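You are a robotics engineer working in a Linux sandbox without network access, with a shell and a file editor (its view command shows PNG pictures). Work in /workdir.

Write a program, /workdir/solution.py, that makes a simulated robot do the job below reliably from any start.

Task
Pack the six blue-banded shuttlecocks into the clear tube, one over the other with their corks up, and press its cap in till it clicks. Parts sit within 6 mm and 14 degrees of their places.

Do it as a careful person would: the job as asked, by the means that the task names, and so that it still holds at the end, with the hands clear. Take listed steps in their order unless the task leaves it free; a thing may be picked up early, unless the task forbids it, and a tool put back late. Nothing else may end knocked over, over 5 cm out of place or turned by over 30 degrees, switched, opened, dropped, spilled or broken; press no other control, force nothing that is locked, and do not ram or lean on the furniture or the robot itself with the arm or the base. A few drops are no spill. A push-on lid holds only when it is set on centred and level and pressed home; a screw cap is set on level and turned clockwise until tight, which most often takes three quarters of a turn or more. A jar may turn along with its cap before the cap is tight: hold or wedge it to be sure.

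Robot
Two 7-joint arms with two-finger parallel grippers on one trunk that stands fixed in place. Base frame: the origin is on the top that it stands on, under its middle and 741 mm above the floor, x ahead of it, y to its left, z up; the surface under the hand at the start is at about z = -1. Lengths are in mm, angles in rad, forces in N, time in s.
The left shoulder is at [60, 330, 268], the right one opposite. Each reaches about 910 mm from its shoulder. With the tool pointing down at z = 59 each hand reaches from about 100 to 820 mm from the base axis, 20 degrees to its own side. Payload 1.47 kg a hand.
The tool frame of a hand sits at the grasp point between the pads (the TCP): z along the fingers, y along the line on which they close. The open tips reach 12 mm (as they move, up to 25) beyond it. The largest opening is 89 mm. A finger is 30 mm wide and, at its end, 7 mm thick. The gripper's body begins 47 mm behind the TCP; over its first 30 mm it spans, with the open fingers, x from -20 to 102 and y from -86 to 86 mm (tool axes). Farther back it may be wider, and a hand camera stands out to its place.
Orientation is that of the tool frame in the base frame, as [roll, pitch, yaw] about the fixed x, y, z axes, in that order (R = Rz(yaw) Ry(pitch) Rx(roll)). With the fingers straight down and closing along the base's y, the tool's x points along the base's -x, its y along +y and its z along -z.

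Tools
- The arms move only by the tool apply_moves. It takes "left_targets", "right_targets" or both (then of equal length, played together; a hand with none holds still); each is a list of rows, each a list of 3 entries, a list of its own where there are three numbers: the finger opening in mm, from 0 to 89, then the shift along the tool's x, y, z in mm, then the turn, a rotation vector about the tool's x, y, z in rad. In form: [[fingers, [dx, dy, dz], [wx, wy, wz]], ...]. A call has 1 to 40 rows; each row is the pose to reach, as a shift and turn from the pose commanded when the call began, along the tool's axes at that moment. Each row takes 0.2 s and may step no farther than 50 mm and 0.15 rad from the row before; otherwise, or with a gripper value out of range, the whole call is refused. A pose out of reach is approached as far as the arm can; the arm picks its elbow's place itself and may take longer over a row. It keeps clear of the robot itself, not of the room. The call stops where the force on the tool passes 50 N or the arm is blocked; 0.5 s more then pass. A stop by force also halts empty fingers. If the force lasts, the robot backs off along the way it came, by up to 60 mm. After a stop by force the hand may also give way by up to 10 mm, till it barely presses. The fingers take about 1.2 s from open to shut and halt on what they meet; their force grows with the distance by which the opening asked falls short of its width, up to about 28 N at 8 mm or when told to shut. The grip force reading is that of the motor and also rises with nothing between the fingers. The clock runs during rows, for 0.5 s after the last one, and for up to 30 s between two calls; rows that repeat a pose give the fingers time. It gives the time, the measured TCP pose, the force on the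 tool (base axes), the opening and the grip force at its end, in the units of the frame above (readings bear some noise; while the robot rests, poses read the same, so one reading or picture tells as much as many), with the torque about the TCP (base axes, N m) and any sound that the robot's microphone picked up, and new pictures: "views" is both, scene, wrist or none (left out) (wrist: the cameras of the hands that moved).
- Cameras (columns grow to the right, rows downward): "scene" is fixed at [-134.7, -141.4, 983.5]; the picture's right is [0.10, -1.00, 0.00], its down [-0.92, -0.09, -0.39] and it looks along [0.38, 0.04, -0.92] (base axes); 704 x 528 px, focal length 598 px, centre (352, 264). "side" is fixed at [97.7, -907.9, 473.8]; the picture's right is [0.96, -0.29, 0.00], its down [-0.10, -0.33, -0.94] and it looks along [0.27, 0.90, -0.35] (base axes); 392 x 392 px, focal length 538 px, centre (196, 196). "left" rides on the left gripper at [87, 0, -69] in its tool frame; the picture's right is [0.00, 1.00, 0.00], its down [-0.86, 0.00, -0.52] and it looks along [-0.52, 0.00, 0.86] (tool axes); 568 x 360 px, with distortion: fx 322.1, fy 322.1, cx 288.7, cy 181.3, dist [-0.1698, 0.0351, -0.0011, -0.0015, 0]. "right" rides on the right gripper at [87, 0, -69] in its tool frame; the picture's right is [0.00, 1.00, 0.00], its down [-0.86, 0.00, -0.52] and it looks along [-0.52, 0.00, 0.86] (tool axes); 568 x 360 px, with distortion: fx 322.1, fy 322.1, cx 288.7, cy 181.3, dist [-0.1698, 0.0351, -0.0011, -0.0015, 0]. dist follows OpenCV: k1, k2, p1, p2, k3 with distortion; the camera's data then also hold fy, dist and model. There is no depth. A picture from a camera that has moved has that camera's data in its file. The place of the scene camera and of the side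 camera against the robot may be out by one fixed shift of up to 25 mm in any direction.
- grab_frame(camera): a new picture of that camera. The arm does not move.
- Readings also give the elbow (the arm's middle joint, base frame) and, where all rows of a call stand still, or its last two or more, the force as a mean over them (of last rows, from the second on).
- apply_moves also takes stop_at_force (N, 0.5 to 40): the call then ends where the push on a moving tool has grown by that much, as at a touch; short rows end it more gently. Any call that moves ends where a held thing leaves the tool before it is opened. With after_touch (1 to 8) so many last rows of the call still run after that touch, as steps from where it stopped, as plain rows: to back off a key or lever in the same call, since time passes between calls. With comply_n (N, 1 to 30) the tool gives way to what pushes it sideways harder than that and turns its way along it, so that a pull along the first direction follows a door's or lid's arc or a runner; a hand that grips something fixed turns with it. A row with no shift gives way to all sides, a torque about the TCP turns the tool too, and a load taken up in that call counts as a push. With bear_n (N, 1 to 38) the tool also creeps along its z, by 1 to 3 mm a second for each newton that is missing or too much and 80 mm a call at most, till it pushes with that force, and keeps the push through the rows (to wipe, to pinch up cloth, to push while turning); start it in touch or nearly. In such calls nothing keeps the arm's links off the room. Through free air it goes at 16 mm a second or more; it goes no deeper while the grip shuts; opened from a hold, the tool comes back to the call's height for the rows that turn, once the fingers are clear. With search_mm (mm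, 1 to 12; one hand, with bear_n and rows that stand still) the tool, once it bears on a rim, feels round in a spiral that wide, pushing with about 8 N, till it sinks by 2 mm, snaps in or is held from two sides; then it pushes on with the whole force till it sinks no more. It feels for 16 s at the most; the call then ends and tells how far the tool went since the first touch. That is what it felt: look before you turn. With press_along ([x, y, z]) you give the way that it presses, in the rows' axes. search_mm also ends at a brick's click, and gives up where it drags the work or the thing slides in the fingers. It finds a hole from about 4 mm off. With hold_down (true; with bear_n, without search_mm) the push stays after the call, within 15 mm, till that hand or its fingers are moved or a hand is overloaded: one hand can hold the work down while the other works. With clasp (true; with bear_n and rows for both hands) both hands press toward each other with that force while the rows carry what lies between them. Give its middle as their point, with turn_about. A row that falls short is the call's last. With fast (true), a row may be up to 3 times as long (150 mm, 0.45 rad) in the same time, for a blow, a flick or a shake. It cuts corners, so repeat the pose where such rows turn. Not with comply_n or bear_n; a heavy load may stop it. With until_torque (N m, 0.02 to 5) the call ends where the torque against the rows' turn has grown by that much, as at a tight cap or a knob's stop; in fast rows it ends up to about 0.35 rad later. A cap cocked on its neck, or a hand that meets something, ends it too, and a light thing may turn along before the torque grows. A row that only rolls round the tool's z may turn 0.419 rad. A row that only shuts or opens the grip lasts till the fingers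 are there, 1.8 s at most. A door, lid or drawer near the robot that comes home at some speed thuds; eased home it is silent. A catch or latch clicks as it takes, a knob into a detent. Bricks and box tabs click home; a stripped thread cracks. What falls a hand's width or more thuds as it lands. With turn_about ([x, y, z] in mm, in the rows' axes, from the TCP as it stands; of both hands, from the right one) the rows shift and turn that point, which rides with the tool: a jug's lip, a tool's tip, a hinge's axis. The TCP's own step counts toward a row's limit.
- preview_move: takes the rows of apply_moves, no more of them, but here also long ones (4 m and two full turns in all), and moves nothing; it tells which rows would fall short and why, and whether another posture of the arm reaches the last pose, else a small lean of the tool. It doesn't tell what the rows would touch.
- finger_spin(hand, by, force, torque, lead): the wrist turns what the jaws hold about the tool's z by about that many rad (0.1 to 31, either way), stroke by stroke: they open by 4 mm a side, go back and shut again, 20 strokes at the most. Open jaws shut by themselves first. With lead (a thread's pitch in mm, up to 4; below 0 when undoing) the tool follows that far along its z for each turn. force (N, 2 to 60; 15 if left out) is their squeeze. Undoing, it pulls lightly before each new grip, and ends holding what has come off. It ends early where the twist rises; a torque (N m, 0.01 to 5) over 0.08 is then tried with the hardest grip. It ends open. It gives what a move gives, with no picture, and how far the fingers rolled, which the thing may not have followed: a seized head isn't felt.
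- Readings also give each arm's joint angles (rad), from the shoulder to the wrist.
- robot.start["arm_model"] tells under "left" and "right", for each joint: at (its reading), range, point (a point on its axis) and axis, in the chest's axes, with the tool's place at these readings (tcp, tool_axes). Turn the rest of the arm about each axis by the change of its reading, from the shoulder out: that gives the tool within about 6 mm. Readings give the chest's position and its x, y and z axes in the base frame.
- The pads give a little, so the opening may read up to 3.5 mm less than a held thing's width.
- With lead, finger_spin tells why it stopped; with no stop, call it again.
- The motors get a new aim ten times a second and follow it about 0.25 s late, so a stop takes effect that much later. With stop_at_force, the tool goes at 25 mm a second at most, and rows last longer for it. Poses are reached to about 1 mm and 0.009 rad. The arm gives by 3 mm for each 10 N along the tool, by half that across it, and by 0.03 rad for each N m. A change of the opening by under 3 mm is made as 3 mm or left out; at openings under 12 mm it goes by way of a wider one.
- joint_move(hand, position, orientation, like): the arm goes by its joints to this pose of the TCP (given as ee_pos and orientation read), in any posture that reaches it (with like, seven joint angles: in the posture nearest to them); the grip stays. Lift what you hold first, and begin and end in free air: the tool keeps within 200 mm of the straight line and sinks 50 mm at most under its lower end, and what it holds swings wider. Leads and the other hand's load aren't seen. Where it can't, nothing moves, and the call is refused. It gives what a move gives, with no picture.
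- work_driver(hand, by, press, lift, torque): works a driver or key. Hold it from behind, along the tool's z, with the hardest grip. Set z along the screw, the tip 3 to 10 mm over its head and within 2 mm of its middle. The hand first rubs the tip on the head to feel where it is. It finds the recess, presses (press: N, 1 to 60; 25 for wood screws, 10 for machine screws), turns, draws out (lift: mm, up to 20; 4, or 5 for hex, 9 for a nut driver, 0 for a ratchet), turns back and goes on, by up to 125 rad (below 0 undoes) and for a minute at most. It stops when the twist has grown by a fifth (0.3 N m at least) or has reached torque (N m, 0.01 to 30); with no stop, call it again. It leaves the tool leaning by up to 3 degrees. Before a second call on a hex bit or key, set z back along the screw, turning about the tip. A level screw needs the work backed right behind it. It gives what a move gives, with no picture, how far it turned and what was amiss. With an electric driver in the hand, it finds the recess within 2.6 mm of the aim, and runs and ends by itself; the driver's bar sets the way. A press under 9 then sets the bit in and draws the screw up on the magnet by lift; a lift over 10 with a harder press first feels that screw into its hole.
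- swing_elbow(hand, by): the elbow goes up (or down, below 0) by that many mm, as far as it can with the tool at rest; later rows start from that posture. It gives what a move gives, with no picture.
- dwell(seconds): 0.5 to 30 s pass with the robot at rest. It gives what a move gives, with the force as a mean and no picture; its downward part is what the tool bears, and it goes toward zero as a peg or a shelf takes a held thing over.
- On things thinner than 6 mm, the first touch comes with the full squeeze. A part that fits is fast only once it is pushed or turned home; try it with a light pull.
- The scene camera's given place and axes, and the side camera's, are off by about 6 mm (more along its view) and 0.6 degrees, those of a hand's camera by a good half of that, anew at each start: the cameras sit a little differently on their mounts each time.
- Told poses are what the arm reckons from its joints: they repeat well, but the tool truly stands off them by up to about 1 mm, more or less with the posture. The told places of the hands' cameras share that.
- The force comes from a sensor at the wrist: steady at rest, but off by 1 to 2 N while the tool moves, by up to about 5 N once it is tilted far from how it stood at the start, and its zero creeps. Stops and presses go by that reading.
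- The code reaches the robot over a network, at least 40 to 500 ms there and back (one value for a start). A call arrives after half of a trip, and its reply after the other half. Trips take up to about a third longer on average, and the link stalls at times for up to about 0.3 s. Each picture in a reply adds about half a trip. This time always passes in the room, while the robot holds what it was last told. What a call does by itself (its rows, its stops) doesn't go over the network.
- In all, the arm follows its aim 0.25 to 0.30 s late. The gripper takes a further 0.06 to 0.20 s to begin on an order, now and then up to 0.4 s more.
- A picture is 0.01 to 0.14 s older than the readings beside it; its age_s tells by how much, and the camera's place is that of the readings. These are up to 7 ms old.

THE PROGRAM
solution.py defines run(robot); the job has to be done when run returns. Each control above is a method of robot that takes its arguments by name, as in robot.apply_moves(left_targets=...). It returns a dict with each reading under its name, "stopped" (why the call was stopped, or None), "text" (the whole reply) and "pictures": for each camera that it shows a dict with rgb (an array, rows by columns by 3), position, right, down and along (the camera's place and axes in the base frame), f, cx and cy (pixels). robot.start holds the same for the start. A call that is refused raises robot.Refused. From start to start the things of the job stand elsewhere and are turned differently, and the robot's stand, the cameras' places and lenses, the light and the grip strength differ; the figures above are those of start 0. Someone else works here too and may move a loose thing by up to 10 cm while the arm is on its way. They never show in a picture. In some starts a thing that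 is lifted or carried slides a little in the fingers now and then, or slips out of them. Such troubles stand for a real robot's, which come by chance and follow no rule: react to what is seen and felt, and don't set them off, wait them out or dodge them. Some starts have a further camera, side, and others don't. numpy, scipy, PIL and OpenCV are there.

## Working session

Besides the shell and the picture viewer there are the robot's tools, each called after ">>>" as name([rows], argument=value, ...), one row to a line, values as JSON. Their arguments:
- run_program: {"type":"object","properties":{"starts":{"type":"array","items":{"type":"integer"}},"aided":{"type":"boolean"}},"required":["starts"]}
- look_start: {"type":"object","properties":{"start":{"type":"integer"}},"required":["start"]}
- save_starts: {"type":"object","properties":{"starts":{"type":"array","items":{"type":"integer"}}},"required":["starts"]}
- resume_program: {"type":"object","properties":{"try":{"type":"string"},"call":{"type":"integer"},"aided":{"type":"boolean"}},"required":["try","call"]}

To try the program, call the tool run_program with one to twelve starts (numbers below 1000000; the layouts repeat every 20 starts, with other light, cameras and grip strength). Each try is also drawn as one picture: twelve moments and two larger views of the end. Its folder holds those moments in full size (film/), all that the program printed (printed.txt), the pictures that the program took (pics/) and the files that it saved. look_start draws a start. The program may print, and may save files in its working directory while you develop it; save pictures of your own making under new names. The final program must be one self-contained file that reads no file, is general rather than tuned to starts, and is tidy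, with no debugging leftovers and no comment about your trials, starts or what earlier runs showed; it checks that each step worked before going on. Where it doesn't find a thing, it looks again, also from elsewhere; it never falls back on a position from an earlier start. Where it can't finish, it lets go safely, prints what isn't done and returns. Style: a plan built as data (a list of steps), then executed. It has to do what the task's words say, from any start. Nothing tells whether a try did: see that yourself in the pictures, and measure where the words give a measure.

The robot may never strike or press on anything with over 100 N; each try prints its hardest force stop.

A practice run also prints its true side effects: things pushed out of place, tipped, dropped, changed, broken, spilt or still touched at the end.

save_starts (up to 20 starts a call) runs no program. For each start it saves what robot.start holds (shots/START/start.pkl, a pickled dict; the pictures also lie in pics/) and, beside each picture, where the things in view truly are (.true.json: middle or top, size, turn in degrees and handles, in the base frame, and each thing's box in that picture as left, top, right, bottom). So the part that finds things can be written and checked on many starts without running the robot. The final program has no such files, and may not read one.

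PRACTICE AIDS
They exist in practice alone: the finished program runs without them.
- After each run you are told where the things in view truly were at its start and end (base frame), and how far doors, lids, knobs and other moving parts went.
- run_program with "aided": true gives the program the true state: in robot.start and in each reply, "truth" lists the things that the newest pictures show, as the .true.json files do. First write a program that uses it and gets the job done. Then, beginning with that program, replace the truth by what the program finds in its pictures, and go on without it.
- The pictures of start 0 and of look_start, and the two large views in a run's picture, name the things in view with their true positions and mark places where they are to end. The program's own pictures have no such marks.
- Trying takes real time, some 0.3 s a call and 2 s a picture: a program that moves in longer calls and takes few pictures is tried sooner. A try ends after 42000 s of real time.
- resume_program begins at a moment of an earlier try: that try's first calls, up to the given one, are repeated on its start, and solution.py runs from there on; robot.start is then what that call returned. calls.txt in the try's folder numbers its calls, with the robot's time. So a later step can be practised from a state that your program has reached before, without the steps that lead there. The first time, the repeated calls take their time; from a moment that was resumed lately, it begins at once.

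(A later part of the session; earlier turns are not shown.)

```bash
cd /workdir/dev; ls; wc -l p1_see.py p2_move.py p3_job.py; cat build.sh; cat p2_move.py
```

```text
base.py
build.sh
cal.pkl
e1.py
e2.py
e3.py
e4.py
e5.py
e6.py
ed.py
fit1.py
fit2.py
fit3.py
fit4.py
lib.py
log.sh
logger.py
p1_see.py
p2_move.py
p3_job.py
pics.py
probe.py
rep.sh
rl.py
sol.py
t1.py
t10.py
t11.py
t12.py
t13.py
t14.py
t15.py
t16.py
t17.py
t18.py
t19.py
t2.py
t3.py
t4.py
t5.py
t6.py
t7.py
t8.py
t9.py
x0.npy
x1.py
  472 p1_see.py
  185 p2_move.py
  433 p3_job.py
 1090 total
#!/bin/sh
cd /workdir/dev
cat p1_see.py p2_move.py p3_job.py > sol.py
if [ "$1" = final ]; then grep -v '#dev$' sol.py > ../solution.py; else cat sol.py $@ logger.py > ../solution.py; fi


# ---------------------------------------------------------------- the arms

# Balls that cover a hand, in the tool's frame: x, y, z and radius.
HAND_BALLS = np.array([(0, -26, 10, 15), (0, 26, 10, 15), (0, -36, -25, 18), (0, 36, -25, 18), (0, -52, -65, 26),
                       (0, 52, -65, 26), (0, 0, -80, 40), (0, 0, -115, 58), (0, 0, -175, 50), (0, 0, -240, 55),
                       (55, 0, -90, 25), (87, 0, -69, 24)], float)
WRIST_BEHIND, WRIST_ASIDE = 247.0, 76.0
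FOREARM_SLOPE, MOST_ROLL = -0.8, 2.5


class Setback(Exception):
    """A step went wrong; it may be tried again after a new look."""


def pose_of(place, facing, tilt=0.0):
    """A pose: the TCP's place, the bearing of the camera's side, and the fingers' lean toward that side."""
    return np.r_[place, facing, tilt]


def axes_of(pose):
    facing, tilt = pose[3:]
    return np.column_stack([heading(facing, tilt), heading(facing - np.pi / 2), heading(facing, tilt - np.pi / 2)])


def pose_with(point, place, facing, tilt=0.0):
    """The pose that brings a point of the tool's frame to a place."""
    return pose_of(place - axes_of(pose_of(place, facing, tilt)) @ point, facing, tilt)


def raised(pose, by):
    return pose_of(pose[:3] + by * UP, *pose[3:])


def drawn_back(pose, by):
    return pose_with(by * UP, pose[:3], *pose[3:])


class Hand:
    def __init__(self, robot, side):
        self.robot, self.side = robot, side
        model = robot.start["arm_model"][side]
        self.shoulder = np.add(model["point"][1], robot.start["chest position"])
        self.mounts = []
        roll = robot.start[f"{side}_joint angles"][6] * np.sign(model["axis"][6][2])
        self.note(robot.start, self.reach_bearing(robot.start[f"{side}_ee_pos"]) + roll)
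        self.opening = min(self.width, 89.0)

    def note(self, reply, facing):
        self.place = np.array(reply[f"{self.side}_ee_pos"], float)
        self.axes = Rotation.from_euler("xyz", reply[f"{self.side}_orientation"]).as_matrix()
        self.width = float(reply[f"{self.side}_gripper_width"])
        self.elbow_swing = reply[f"{self.side}_joint angles"][2]
        facing += wrap(bearing(self.axes[:, 1]) + np.pi / 2 - facing)
        self.pose = pose_of(self.place, facing, np.arcsin(self.axes[2, 0]))

    @property
    def holds(self):
        return self.width > self.opening + 2

    def reach_bearing(self, place):
        return bearing(place[:3] - self.shoulder)

    def unwound(self, pose):
        """The same pose, with its facing counted from the middle of the wrist's range."""
        middle = self.reach_bearing(pose)
        return pose_of(pose[:3], middle + wrap(pose[3] - middle), pose[4])

    def wrist(self, pose):
        """With the elbow up: about where the wrist is, and which way the forearm points."""
        along = axes_of(pose)[:, 2]
        behind = pose[:3] - WRIST_BEHIND * along
        forearm = heading(self.reach_bearing(behind), FOREARM_SLOPE)
        return behind - WRIST_ASIDE * across(along, forearm)[0], forearm

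    def strain(self, pose):
        """How far the wrist has to roll for a pose; infinite where the arm would be cramped or stretched."""
        wrist, forearm = self.wrist(pose)
        x, y, z = forearm @ axes_of(pose)
        roll = abs(np.arctan2(y, x))
        return roll if roll < MOST_ROLL and z < 0.9 and 125 < apart(wrist, self.shoulder) < 600 else np.inf

    def balls(self, pose):
        """Balls that cover the hand and the end of the forearm: x, y, z and radius."""
        wrist, forearm = self.wrist(pose)
        hand = np.c_[pose[:3] + HAND_BALLS[:, :3] @ axes_of(pose).T, HAND_BALLS[:, 3]]
        return np.vstack([hand, np.r_[wrist, 75], np.r_[wrist - 100 * forearm, 60]])

    def way(self, poses, step, swing):
        """Poses a row apart through the given ones, on arcs round the shoulder, with a rest at each."""
        way = [self.pose]
        for goal in map(self.unwound, poses):
            ends = np.array([[apart(p, self.shoulder), self.reach_bearing(p), *p[2:]] for p in (way[-1], goal)])
            change = (ends[1] - ends[0]) * [1, ends[:, 0].max(), 1, 1, 1]
            count = int(max(np.linalg.norm(change[:3]) / step, np.linalg.norm(change[3:]) / swing)) + 1
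            way += [np.r_[(self.shoulder + radius * heading(angle))[:2], rest]
                    for radius, angle, *rest in np.linspace(*ends, count + 1)[1:]] + [goal]
        return way[1:]

    def targets(self, way):
        rows = [[float(self.opening), ((pose[:3] - self.place) @ self.axes).tolist(),
                 turn_of(self.axes.T @ axes_of(pose)).tolist()] for pose in way]
        return {f"{self.side}_targets": rows}

    def reaches(self, *poses):
        return "would fall short" not in self.robot.preview_move(**self.targets(self.way(poses, 120, 0.6)))["text"]

    def move(self, *poses, step=40.0, **options):
        """Goes through the poses and returns the last reply. Any stop but a touch that was asked for is a setback."""
        way = self.way(poses, step, 0.13)
        for part in np.array_split(way, (len(way) + 39) // 40):
            reply = self.robot.apply_moves(**self.targets(part), **options)
            self.note(reply, (part[:, 3].min() + part[:, 3].max()) / 2)
            if reply["stopped"] and "as was asked" in reply["stopped"]:
                break
            if reply["stopped"] or "out of reach" in reply["text"]:
                raise Setback(reply["stopped"] or "a pose is out of reach")
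        return reply

    def grip(self, opening):
        self.opening = opening
        still = [float(opening), [0, 0, 0], [0, 0, 0]]
        self.note(self.robot.apply_moves(**{f"{self.side}_targets": [still, still]}), self.pose[3])

    def raise_elbow(self):
        if abs(self.elbow_swing) > 0.9:
            self.note(self.robot.swing_elbow(hand=self.side, by=200), self.pose[3])

    def look(self):
        """A view from the hand's camera, set right by the fingers in its first pictures."""
        picture = self.robot.grab_frame(camera=self.side)["pictures"][self.side]
        if len(self.mounts) < 3 and not self.holds:
            mount = fit_mount(View(picture), self.place, self.axes, self.width)
            self.mounts += [] if mount is None else [mount]
            print("      mount", mount)  #dev
        view = View(picture, self.axes @ np.median(self.mounts or [np.zeros(3)], axis=0))
        inner, tip = self.width / 2 - 1, fingertip(self.width) + 2
        finger = np.array([(x, inner + y, z) for x in (-17, 16) for y, z in ((0, tip), (10, tip), (0, -45), (32, -45))])
        for side in (1, -1):
            view.hide(self.place + (finger * [1, side, 1]) @ self.axes.T)
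        return view


# ---------------------------------------------------------------- the room

BOARD_SLOPE, BOARD_HEIGHT = 1.0, 245.0
# The robot's camera post as upright columns: x, y, radius and top.
POST = [(0, 0, 52, 62), (35, 3, 44, 100), (-30, 0, 45, 900)]


class Room:
    """What stands on the table, as last seen."""

    def __init__(self, rim, views, shoulders):
        self.rim, self.table = rim, rim[2] - TUBE_HEIGHT
        self.shuttles, self.cap = [], None
        self.open_table = find_open_table(views, self.table)
        self.fixtures = POST + [(*rim[:2], 38, rim[2] + 2), (*rim[:2], 45, self.table + 78)]
        self.fixtures += [(*shoulder[:2], *size) for shoulder in shoulders for size in ((64, 20), (52, 340))]

    def is_open(self, place):
        """Whether a loose thing can be at this place."""
        return self.open_table[cell_of(place)] > 5 and all(apart(place, fixed) > fixed[2] for fixed in self.fixtures)

    def columns(self, without):
        columns = list(self.fixtures)
        for shuttle in self.shuttles:
            if shuttle is not without:
                columns += [(*shuttle.at(height)[:2], radius, shuttle.at(height)[2] + radius)
                            for height, radius in ((0, 15), (-30, 22), (-60, 33))]
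        if self.cap is not None and self.cap is not without:
            columns.append((*self.cap[:2], CAP_RADIUS, self.table + 27))
        return np.array(columns)

    def clearance(self, balls, without):
        """The least gap between the balls and anything in the room but the table and one thing."""
        columns = self.columns(without)
        beside = apart(balls[:, None], columns) - columns[:, 2]
        above = balls[:, 2:3] - columns[:, 3]
        to_columns = np.hypot(np.maximum(beside, 0), np.maximum(above, 0)).min(axis=1)
        height = balls[:, 2] - self.table
        to_boards = np.maximum(height * np.cos(BOARD_SLOPE) + self.open_table[cell_of(balls)] * np.sin(BOARD_SLOPE),
                               height - BOARD_HEIGHT)
        return np.min(np.minimum(to_columns, to_boards) - balls[:, 3])
```

```bash
cd /workdir/dev; cat p3_job.py
```

```text
# ---------------------------------------------------------------- the job

WANTED = 6
OPEN, LOOSE, ON_CORK, ON_KNOB = 45.0, 32.0, 22.0, 17.0  # finger openings
CORK_IN_TOOL = np.array([0.0, 0.0, 12.0])
CAP_IN_TOOL = np.array([0.0, 0.0, 29.0])
CAMERA_IN_TOOL = np.array([87.0, 0.0, -69.0])
HOVER, TRAVEL = 50.0, 112.0  # behind a grasp for a close look; over the rim for carrying
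DEEPEST = 13.0  # how far the TCP of an upright hand goes under the rim
MOST_PITCH, SLANT = 0.5, 0.95  # the largest tilt of the hand in the tube, and at the table
# From where the table is looked over: the hand, and how far to the left it goes.
LOOKOUTS = (("left", 170.0), ("right", -420.0), ("right", -110.0))


class Job:
    def __init__(self, robot):
        self.robot = robot
        self.hands = {side: Hand(robot, side) for side in ("left", "right")}
        self.hand = self.hands["left"]
        self.room = None
        self.scene_shift = None
        self.spots = []
        self.taken_at = None
        self.surveys = self.packed = 0
        self.top_cork = None
        self.capped = self.clicked = False

    # Getting about

    def above(self, pose):
        """The pose at carrying height over a given one, well out from both shoulders."""
        place = np.r_[pose[:2], max(pose[2], (self.room.rim[2] if self.room else TUBE_HEIGHT) + TRAVEL)]
        for hand in self.hands.values():
            place = place + max(190 - apart(place, hand.shoulder), 0) * heading(hand.reach_bearing(place))
        return pose_of(place, *pose[3:])

    def route(self, goal):
        """Up, across and down; a hand that leans far is set upright for the way across."""
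        start, end = self.above(self.hand.pose), self.above(goal)
        across_top = [pose_of(pose[:3], pose[3]) for pose in (start, end) if abs(pose[4]) > MOST_PITCH]
        return [start, *across_top, end, goal]

    def park(self):
        outward = 0.6 * np.sign(self.hand.shoulder[1])
        self.hand.move(*self.route(pose_of(self.hand.shoulder + 330 * heading(outward) + 150 * UP, outward)))

    def use(self, hand):
        if hand is not self.hand:
            self.park()
            self.hand = hand
        return hand

    def gap(self, hand, pose, thing):
        """The least room that a hand has on its way down to a pose at a thing."""
        hover = drawn_back(pose, HOVER)
        way = [pose, *np.linspace(hover, self.above(hover), 4)[:3]]
        return self.room.clearance(np.vstack([hand.balls(step) for step in way]), thing)

    def merit(self, hand, pose, thing):
        """How much room and ease a hand has at a pose; below zero where it can't go there."""
        strain = hand.strain(pose)
        gap = self.gap(hand, pose, thing) if np.isfinite(strain) else 0.0
        return 100 + min(gap, 25) - 3 * strain - 18 * (hand is not self.hand) if gap > 2 else -1.0

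    def hover_at_best(self, hands, options, thing):
        """Takes a hand to just short of the best of the poses (each with a cost) and returns that pose."""
        rated = [(merit - cost, hand, pose) for hand in hands for pose, cost in options
                 if (merit := self.merit(hand, pose, thing)) > 0]
        for merit, hand, pose in sorted(rated, key=lambda entry: -entry[0])[:40]:
            self.use(hand)
            route = self.route(drawn_back(pose, HOVER))
            if hand.reaches(*route, pose):
                print("      chose", hand.side, pose[:3], np.round(pose[3:], 2).tolist(), round(merit), "of", len(rated), "gap", round(self.room.clearance(hand.balls(pose), thing)), "roll", round(hand.strain(pose), 1))  #dev
                if self.gap(hand, pose, thing) < 12:
                    hand.move(*route[:-1])
                    if hand.move(route[-1], step=5, stop_at_force=6)["stopped"]:
                        raise Setback("the hand met something on its way down")
                else:
                    hand.move(*route)
                return pose
        raise Setback("no hand has room to get there")

    # Looking

    def look_from_above(self):
        aside = 45.0 * ((self.surveys + 1) % 3 - 1)
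        self.surveys += 1
        views = []
        for side, y in LOOKOUTS:
            hand = self.use(self.hands[side])
            hand.opening = OPEN
            hand.move(*self.route(pose_of([430 - abs(aside), y + aside, 440], 0.0, 0.2)))
            views.append(hand.look())
        return views

    def look_into_tube(self, rim, aside=0.0):
        pose = pose_with(CAMERA_IN_TOOL + aside * Y, rim + 170 * UP, self.hand.reach_bearing(rim), 0.35)
        near = apart(self.hand.pose, rim) < 80 and self.hand.pose[2] > rim[2] + 50
        self.hand.move(*([pose] if near else self.route(pose)))
        return self.hand.look()

    def find_tube(self, views, scene):
        rims = [rim for rim in map(find_rim, [*reversed(views), View(scene)]) if rim is not None]
        rim = find_rim(self.look_into_tube(rims[0])) if rims else None
        if rim is None:
            raise Setback("the tube is not to be seen")
        rim_in_scene = find_rim(View(scene))
        if rim_in_scene is not None and apart(rim_in_scene, rim) < 50:
            self.scene_shift = rim - rim_in_scene
        print("      rim", rim, rims, self.scene_shift)  #dev
        self.room = Room(rim, views, [hand.shoulder for hand in self.hands.values()])

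    def inspect_tube(self):
        """Sees whether the cap is on the tube and, if it is not, how high the stack is."""
        rim = self.room.rim
        views = [self.look_into_tube(rim, aside) for aside in (-35, 35)]
        self.capped = all(fit_cap(view, rim + CAP_SEAT * UP, (5, 5, 5, 0)) is not None for view in views)
        self.top_cork = None if self.capped else find_top_cork(views, rim)
        if self.top_cork is not None:
            self.packed = round((self.top_cork[2] - rim[2] - FIRST_CORK) / STACK_PITCH) + 1
        return views

    def survey(self):
        """Looks over the table from several places and notes all that is on it."""
        views = self.look_from_above()
        scene = self.robot.grab_frame(camera="scene")["pictures"]["scene"]
        if self.room is None:
            self.find_tube(views, scene)
        views += self.inspect_tube()
        if self.scene_shift is not None:
            views.append(View(scene, self.scene_shift))
        room = self.room
        room.shuttles = find_shuttles(views, room, lying_too=self.surveys > 1)
        room.cap = None if self.capped else find_cap(views, room)
        if not self.spots:
            homes = [np.r_[shuttle.cork[:2], room.table] for shuttle in room.shuttles]
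            self.spots = [(a + b) / 2 for a, b in itertools.combinations_with_replacement(homes, 2)]
        for s in room.shuttles: print("      shuttle", s.cork, s.axis, round(s.blueness, 2), round(s.votes, 2))  #dev

    # Shuttlecocks

    @staticmethod
    def grasps(shuttle):
        """The ways to take a shuttlecock by its cork: pose, cost and how it will sit in the fingers."""
        if shuttle.stands:
            ways = [(facing, tilt, 60 * abs(tilt), Hold(CORK_IN_TOOL, -tilt))
                    for facing in BEARINGS for tilt in (0.0, -0.25, -0.45)]
        else:
            to_skirt, lying = bearing(-shuttle.axis), np.pi / 2 - LYING_SLOPE
            ways = [(to_skirt, SLANT, 0, Hold(np.array([-5.0, 0.0, 19.0]), lying - SLANT)),
                    (to_skirt, 0.0, 30, Hold(np.array([5.0, 0.0, 15.0]), lying)),
                    (to_skirt + np.pi, 0.0, 30, Hold(np.array([-5.0, 0.0, 15.0]), -lying))]
        return [(pose_with(hold.point, shuttle.cork, facing, tilt), cost, hold) for facing, tilt, cost, hold in ways]

    def take(self, pose, opening, width):
        """Goes down from the close look, shuts the fingers and checks that they hold a thing of that width."""
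        hand = self.hand
        hand.move(drawn_back(pose, HOVER - 10), drawn_back(pose, 12), step=15)
        if hand.move(pose, step=2, stop_at_force=3)["stopped"]:
            hand.move(raised(hand.pose, 2))
        self.taken_at = hand.pose
        hand.grip(opening)
        if abs(hand.width - width) > 2.5:
            hand.grip(OPEN)
            raise Setback("the fingers did not shut on it as they should")

    def pick_shuttle(self, shuttle):
        """Takes a shuttlecock if a close look shows its band blue, and returns how it is held."""
        pose = self.hover_at_best(self.hands.values(), [grasp[:2] for grasp in self.grasps(shuttle)], shuttle)
        seen = fit_shuttle(self.hand.look(), shuttle)
        if seen is None:
            raise Setback("a shuttlecock is not where it was")
        shuttle.cork, shuttle.axis, shuttle.blueness = seen.cork, seen.axis, seen.blueness
        if shuttle.blueness < 0:
            return None
        pose, _, hold = max(self.grasps(shuttle), key=lambda grasp: np.sum(axes_of(grasp[0]) * axes_of(pose)))
        self.take(pose, ON_CORK, 26.6)
        return Hold((shuttle.cork - self.hand.place) @ self.hand.axes * [1, 0, 1], hold.pitch)

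    def set_down(self, shuttle, hold):
        """Stands a held shuttlecock on a free spot, or else lays it where a slanted hand can take it."""
        stand = abs(hold.pitch) < SLANT + 0.1
        tilt = -hold.pitch if stand else np.sign(hold.pitch) * (np.pi / 2 - LYING_SLOPE) - hold.pitch
        options = []
        for spot, facing in itertools.product(self.spots, BEARINGS):
            axis = axes_of(pose_of(spot, facing, tilt)) @ hold.axis
            cork = spot - SKIRT_FOOT * UP if stand else spot + 35 * heading(bearing(axis)) + (CORK_RADIUS + 0.5) * UP
            if apart(spot, self.room.rim) < 115 or self.room.clearance(np.r_[spot, 45][None], shuttle) < 15:
                continue
            next_grasp = self.grasps(Shuttle(cork, axis))[0][0]
            ease = 100 if stand else max(self.merit(hand, next_grasp, shuttle) for hand in self.hands.values())
            if ease > 0:
                options.append((pose_with(hold.point, cork, facing, tilt), 0.02 * apart(spot, self.hand.pose) - ease))
        pose = self.hover_at_best([self.hand], options, shuttle)
        self.let_go_at(raised(pose, 1.0))
        shuttle.cork, shuttle.axis = pose[:3] + axes_of(pose) @ hold.point, axes_of(pose) @ hold.axis

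    def let_go_at(self, pose):
        self.hand.move(raised(pose, 12), step=15)
        self.hand.move(pose, step=2, stop_at_force=2)
        self.hand.grip(OPEN)
        self.hand.move(drawn_back(self.hand.pose, HOVER), step=15)

    def see_rim_past(self, view, corners):
        """The rim as the working hand sees it past what it holds."""
        view.hide(self.hand.place + corners @ self.hand.axes.T)
        rim = fit_rim(view, self.room.rim, (5, 5, 0))
        print("      rim off", None if rim is None else rim - self.room.rim)  #dev
        return self.room.rim if rim is None else rim

    def insert(self, shuttle, hold):
        """Lines the held skirt up with the rim, lowers it as far as the fingers go into the tube and lets go."""
        hand, rim = self.hand, self.room.rim
        facing = hand.reach_bearing(rim)

        def skirt_at(height):
            return pose_with(hold.at(SKIRT_FOOT), rim + height * UP, facing, -hold.pitch)

        hand.move(*self.route(skirt_at(24)))
        for nudge in (0.0, 2.0, -2.0, 4.0, -4.0):
            view = hand.look()
            hold = fit_held_shuttle(view, hand.place, hand.axes, hold) if hand.holds else None
            if hold is None:
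                raise Setback("the shuttlecock is not to be seen in the fingers")
            if abs(hold.pitch) > MOST_PITCH:
                return self.set_down(shuttle, hold)
            hem = arc(hold.at(SKIRT_FOOT), SKIRT_RADIUS + 3, *across(hold.axis, X))
            rim = self.see_rim_past(view, np.vstack([hem, hold.point])) + nudge * heading(facing)
            hand.move(skirt_at(14))
            hand.move(skirt_at(8))
            hand.move(skirt_at(-10), step=2, stop_at_force=2)
            print("      entry", nudge, (hand.place + hand.axes @ (hold.point + SKIRT_FOOT * hold.axis) - rim) @ axes_of(pose_of(rim, facing)))  #dev
            if hand.pose[2] < skirt_at(-8)[2]:
                seat = FIRST_CORK + self.packed * STACK_PITCH + SKIRT_FOOT
                end = skirt_at(max(seat, rim[2] - DEEPEST + 44 * abs(hold.pitch) - skirt_at(0)[2]))
                if not hand.move(raised(end, 8), step=5, stop_at_force=2.5)["stopped"]:
                    hand.move(end, step=1, stop_at_force=1.5)
                    print("      release", hand.pose[:3] - end[:3], round(hand.pose[2] - rim[2], 1))  #dev
                    return self.release(shuttle)
                print("      release STUCK", hand.pose[2] - skirt_at(0)[2])  #dev
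            hand.move(raised(hand.pose, skirt_at(24)[2] - hand.pose[2]), step=10)
        raise Setback("the skirt catches on the rim")

    def leave_tube(self):
        """Opens the fingers no wider than the tube lets them, draws them out and looks in."""
        hand = self.hand
        hand.grip(LOOSE)
        if hand.width < LOOSE - 1.5:
            hand.grip(hand.width - 3)
        hand.move(raised(hand.pose, 15), step=5)
        hand.move(raised(hand.pose, 55), step=20)
        hand.opening = OPEN
        self.inspect_tube()

    def release(self, shuttle):
        self.room.shuttles.remove(shuttle)
        self.packed = expected = self.packed + 1
        self.leave_tube()
        if self.top_cork is None or self.packed < expected:
            raise Setback("the stack has not grown")

    def pack_next(self):
        """Deals with the nearest shuttlecock that may be blue-banded: packs it, or first stands it up."""
        maybe_blue = [shuttle for shuttle in self.room.shuttles if shuttle.blueness > -CLEAR_COLOUR]
        if not maybe_blue:
            raise Setback("no further blue-banded shuttlecock is to be seen")
        shuttle = min(maybe_blue, key=lambda s: (s.blueness < CLEAR_COLOUR, not s.stands, apart(s.cork, self.room.rim)))
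        hold = self.pick_shuttle(shuttle)
        if hold is not None:
            place = self.insert if abs(hold.pitch) < MOST_PITCH else self.set_down
            place(shuttle, hold)

    def pack(self, count):
        """Packs blue-banded shuttlecocks till the tube holds so many."""
        for _ in range(6):
            if self.packed >= count:
                return
            self.pack_next()
        raise Setback("the stack does not grow")

    def check_packed(self):
        self.survey()
        if any(shuttle.blueness > CLEAR_COLOUR for shuttle in self.room.shuttles):
            print("      blue left")  #dev
        if self.packed != WANTED:
            raise Setback(f"the stack stands {self.packed} high")

    def straighten_stack(self):
        """Rests the shut fingertips on a leaning top cork and draws it to the middle, which rights the whole stack."""
        hand, rim = self.hand, self.room.rim
        for allowed in (3.0, 3.0, 4.0, 5.0, 6.0):
            if self.top_cork is None:
                raise Setback("no cork shows at the top of the stack")
            lean = (self.top_cork - rim) * [1, 1, 0]
            if np.linalg.norm(lean) < allowed:
                return
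            facing = hand.reach_bearing(rim)
            facing += wrap(2 * (bearing(lean) - facing) + np.pi) / 2
            touch = pose_with(fingertip(0) * UP, self.top_cork - 0.1 * lean + CORK_RADIUS * UP, facing)
            hand.opening = 0.0
            hand.move(raised(touch, 40))
            hand.move(raised(touch, 12), step=5, stop_at_force=3)
            if hand.move(raised(touch, -12), step=0.6, stop_at_force=1)["stopped"]:
                hand.move(raised(hand.pose, -1.5), step=0.5)
                hand.move(pose_of(hand.place - 1.2 * lean - 3 * unit(lean), facing), step=1.5, stop_at_force=6)
            hand.move(raised(hand.pose, 6), step=1)
            hand.move(raised(touch, 50), step=15)
            hand.opening = OPEN
            self.inspect_tube()
        raise Setback("the stack keeps leaning")

    # The cap

    @staticmethod
    def cap_grasp(cap, facing, tilt):
        return pose_with(CAP_IN_TOOL + 15 * abs(tilt) * UP, cap, facing, tilt)

    def set_cap(self):
        """Takes the cap by its knob and sets it on the tube, centred and level."""
        if self.capped:
            return
        cap, rim = self.room.cap, self.room.rim
        if cap is None:
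            raise Setback("the cap is not to be seen")
        options = [(self.cap_grasp(cap, facing, tilt), 70 * abs(tilt)) for facing in BEARINGS for tilt in (0, -0.2, 0.2)]
        facing, tilt = self.hover_at_best(self.hands.values(), options, cap)[3:]
        hand = self.hand
        cap = fit_cap(hand.look(), cap, (5, 5, 0, 0))
        if cap is None:
            raise Setback("the cap is not where it was")
        self.take(self.cap_grasp(cap[:3], facing, tilt), ON_KNOB, 23.6)
        hold, facing = Hold((cap[:3] - hand.place) @ hand.axes, -tilt), hand.reach_bearing(rim)

        def cap_at(height):
            return pose_with(hold.point, rim + (CAP_SEAT + height) * UP, facing, -hold.pitch)

        print("      expect", hold.point)  #dev
        hand.move(*self.route(cap_at(90)))
        view = hand.look()
        seen = fit_cap(view, hand.place + hand.axes @ hold.point, (5, 1, 5, 0.1), hand.axes @ hold.axis, hand.axes[:, 1])
        if seen is None or not hand.holds:
            raise Setback("the cap is not to be seen in the fingers")
        hold = Hold((seen[:3] - hand.place) @ hand.axes, hold.pitch + seen[3])
        print("      held cap", hold)  #dev
        rim = self.see_rim_past(view, arc(hold.point, CAP_RADIUS + 3, X, Y))
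        hand.move(cap_at(25))
        hand.move(cap_at(16))
        hand.move(cap_at(-5), step=1, stop_at_force=3)
        print("      cap seat", hand.pose[2] - cap_at(0)[2])  #dev
        hand.grip(LOOSE)
        hand.move(cap_at(30), step=15)
        self.inspect_tube()
        if not self.capped:
            raise Setback("the cap is not on the tube")

    def press_cap(self):
        """Presses on the cap with a fingertip on either side of its knob, no harder than it takes to click."""
        self.set_cap()
        hand, rim = self.hand, self.room.rim
        hand.opening = LOOSE
        touch = pose_with(fingertip(LOOSE) * UP, rim + (CAP_SEAT + CAP_FACE) * UP, hand.reach_bearing(rim))
        hand.move(raised(touch, 35))
        hand.move(raised(touch, -3), step=2, stop_at_force=3)
        print("      touch", hand.pose[2] - touch[2])  #dev
        for force in (10, 16, 22, 30, 38):
            if not self.clicked:
                text = hand.move(*[hand.pose] * 4, bear_n=force)["text"]
                self.clicked = "snap" in text or "click" in text
        hand.move(raised(touch, 5))  #dev
        hand.move(raised(touch, -5), step=.4, stop_at_force=2)  #dev
        print("      touch", hand.pose[2] - touch[2])  #dev
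        hand.move(raised(touch, 35), step=15)
        self.inspect_tube()
        if not (self.capped and self.clicked):
            raise Setback("the cap has not clicked home")

    # Setbacks

    def free_hand(self):
        """Puts back what the hand still holds, and raises it."""
        if self.hand.holds and self.taken_at is not None:
            self.hand.move(*self.route(drawn_back(self.taken_at, HOVER)))
            self.let_go_at(self.taken_at)
        self.hand.move(self.above(self.hand.pose))
        self.hand.opening = OPEN


@dataclass
class Step:
    what: str
    action: Callable
    arguments: tuple = ()
    tries: int = 5


PLAN = [
    Step("look over the table", Job.survey),
    *[Step(f"pack shuttlecock {count}", Job.pack, (count,)) for count in range(1, WANTED + 1)],
    Step("check the stack", Job.check_packed),
    Step("straighten the stack", Job.straighten_stack),
    Step("set the cap on the tube", Job.set_cap),
    Step("press the cap in", Job.press_cap),
    Step("take the hands away", Job.park),
]


def carry_out(job, step):
    """Does a step, with a new look after each setback, and tells whether it got done."""
    for attempt in range(step.tries):
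        try:
            if attempt:
                job.free_hand()
                job.survey()
            step.action(job, *step.arguments)
            return True
        except (Setback, job.robot.Refused) as setback:
            print(f"{step.what}: {setback}")
    return False


def run(robot):
    job = Job(robot)
    for number, step in enumerate(PLAN):
        print("==", step.what)  #dev
        if not carry_out(job, step):
            with contextlib.suppress(Setback, robot.Refused):
                job.free_hand()
                job.park()
            print("Not done:", "; ".join(left.what for left in PLAN[number:]))
            return
    print("Done: the shuttlecocks are packed and the cap has clicked home.")
```

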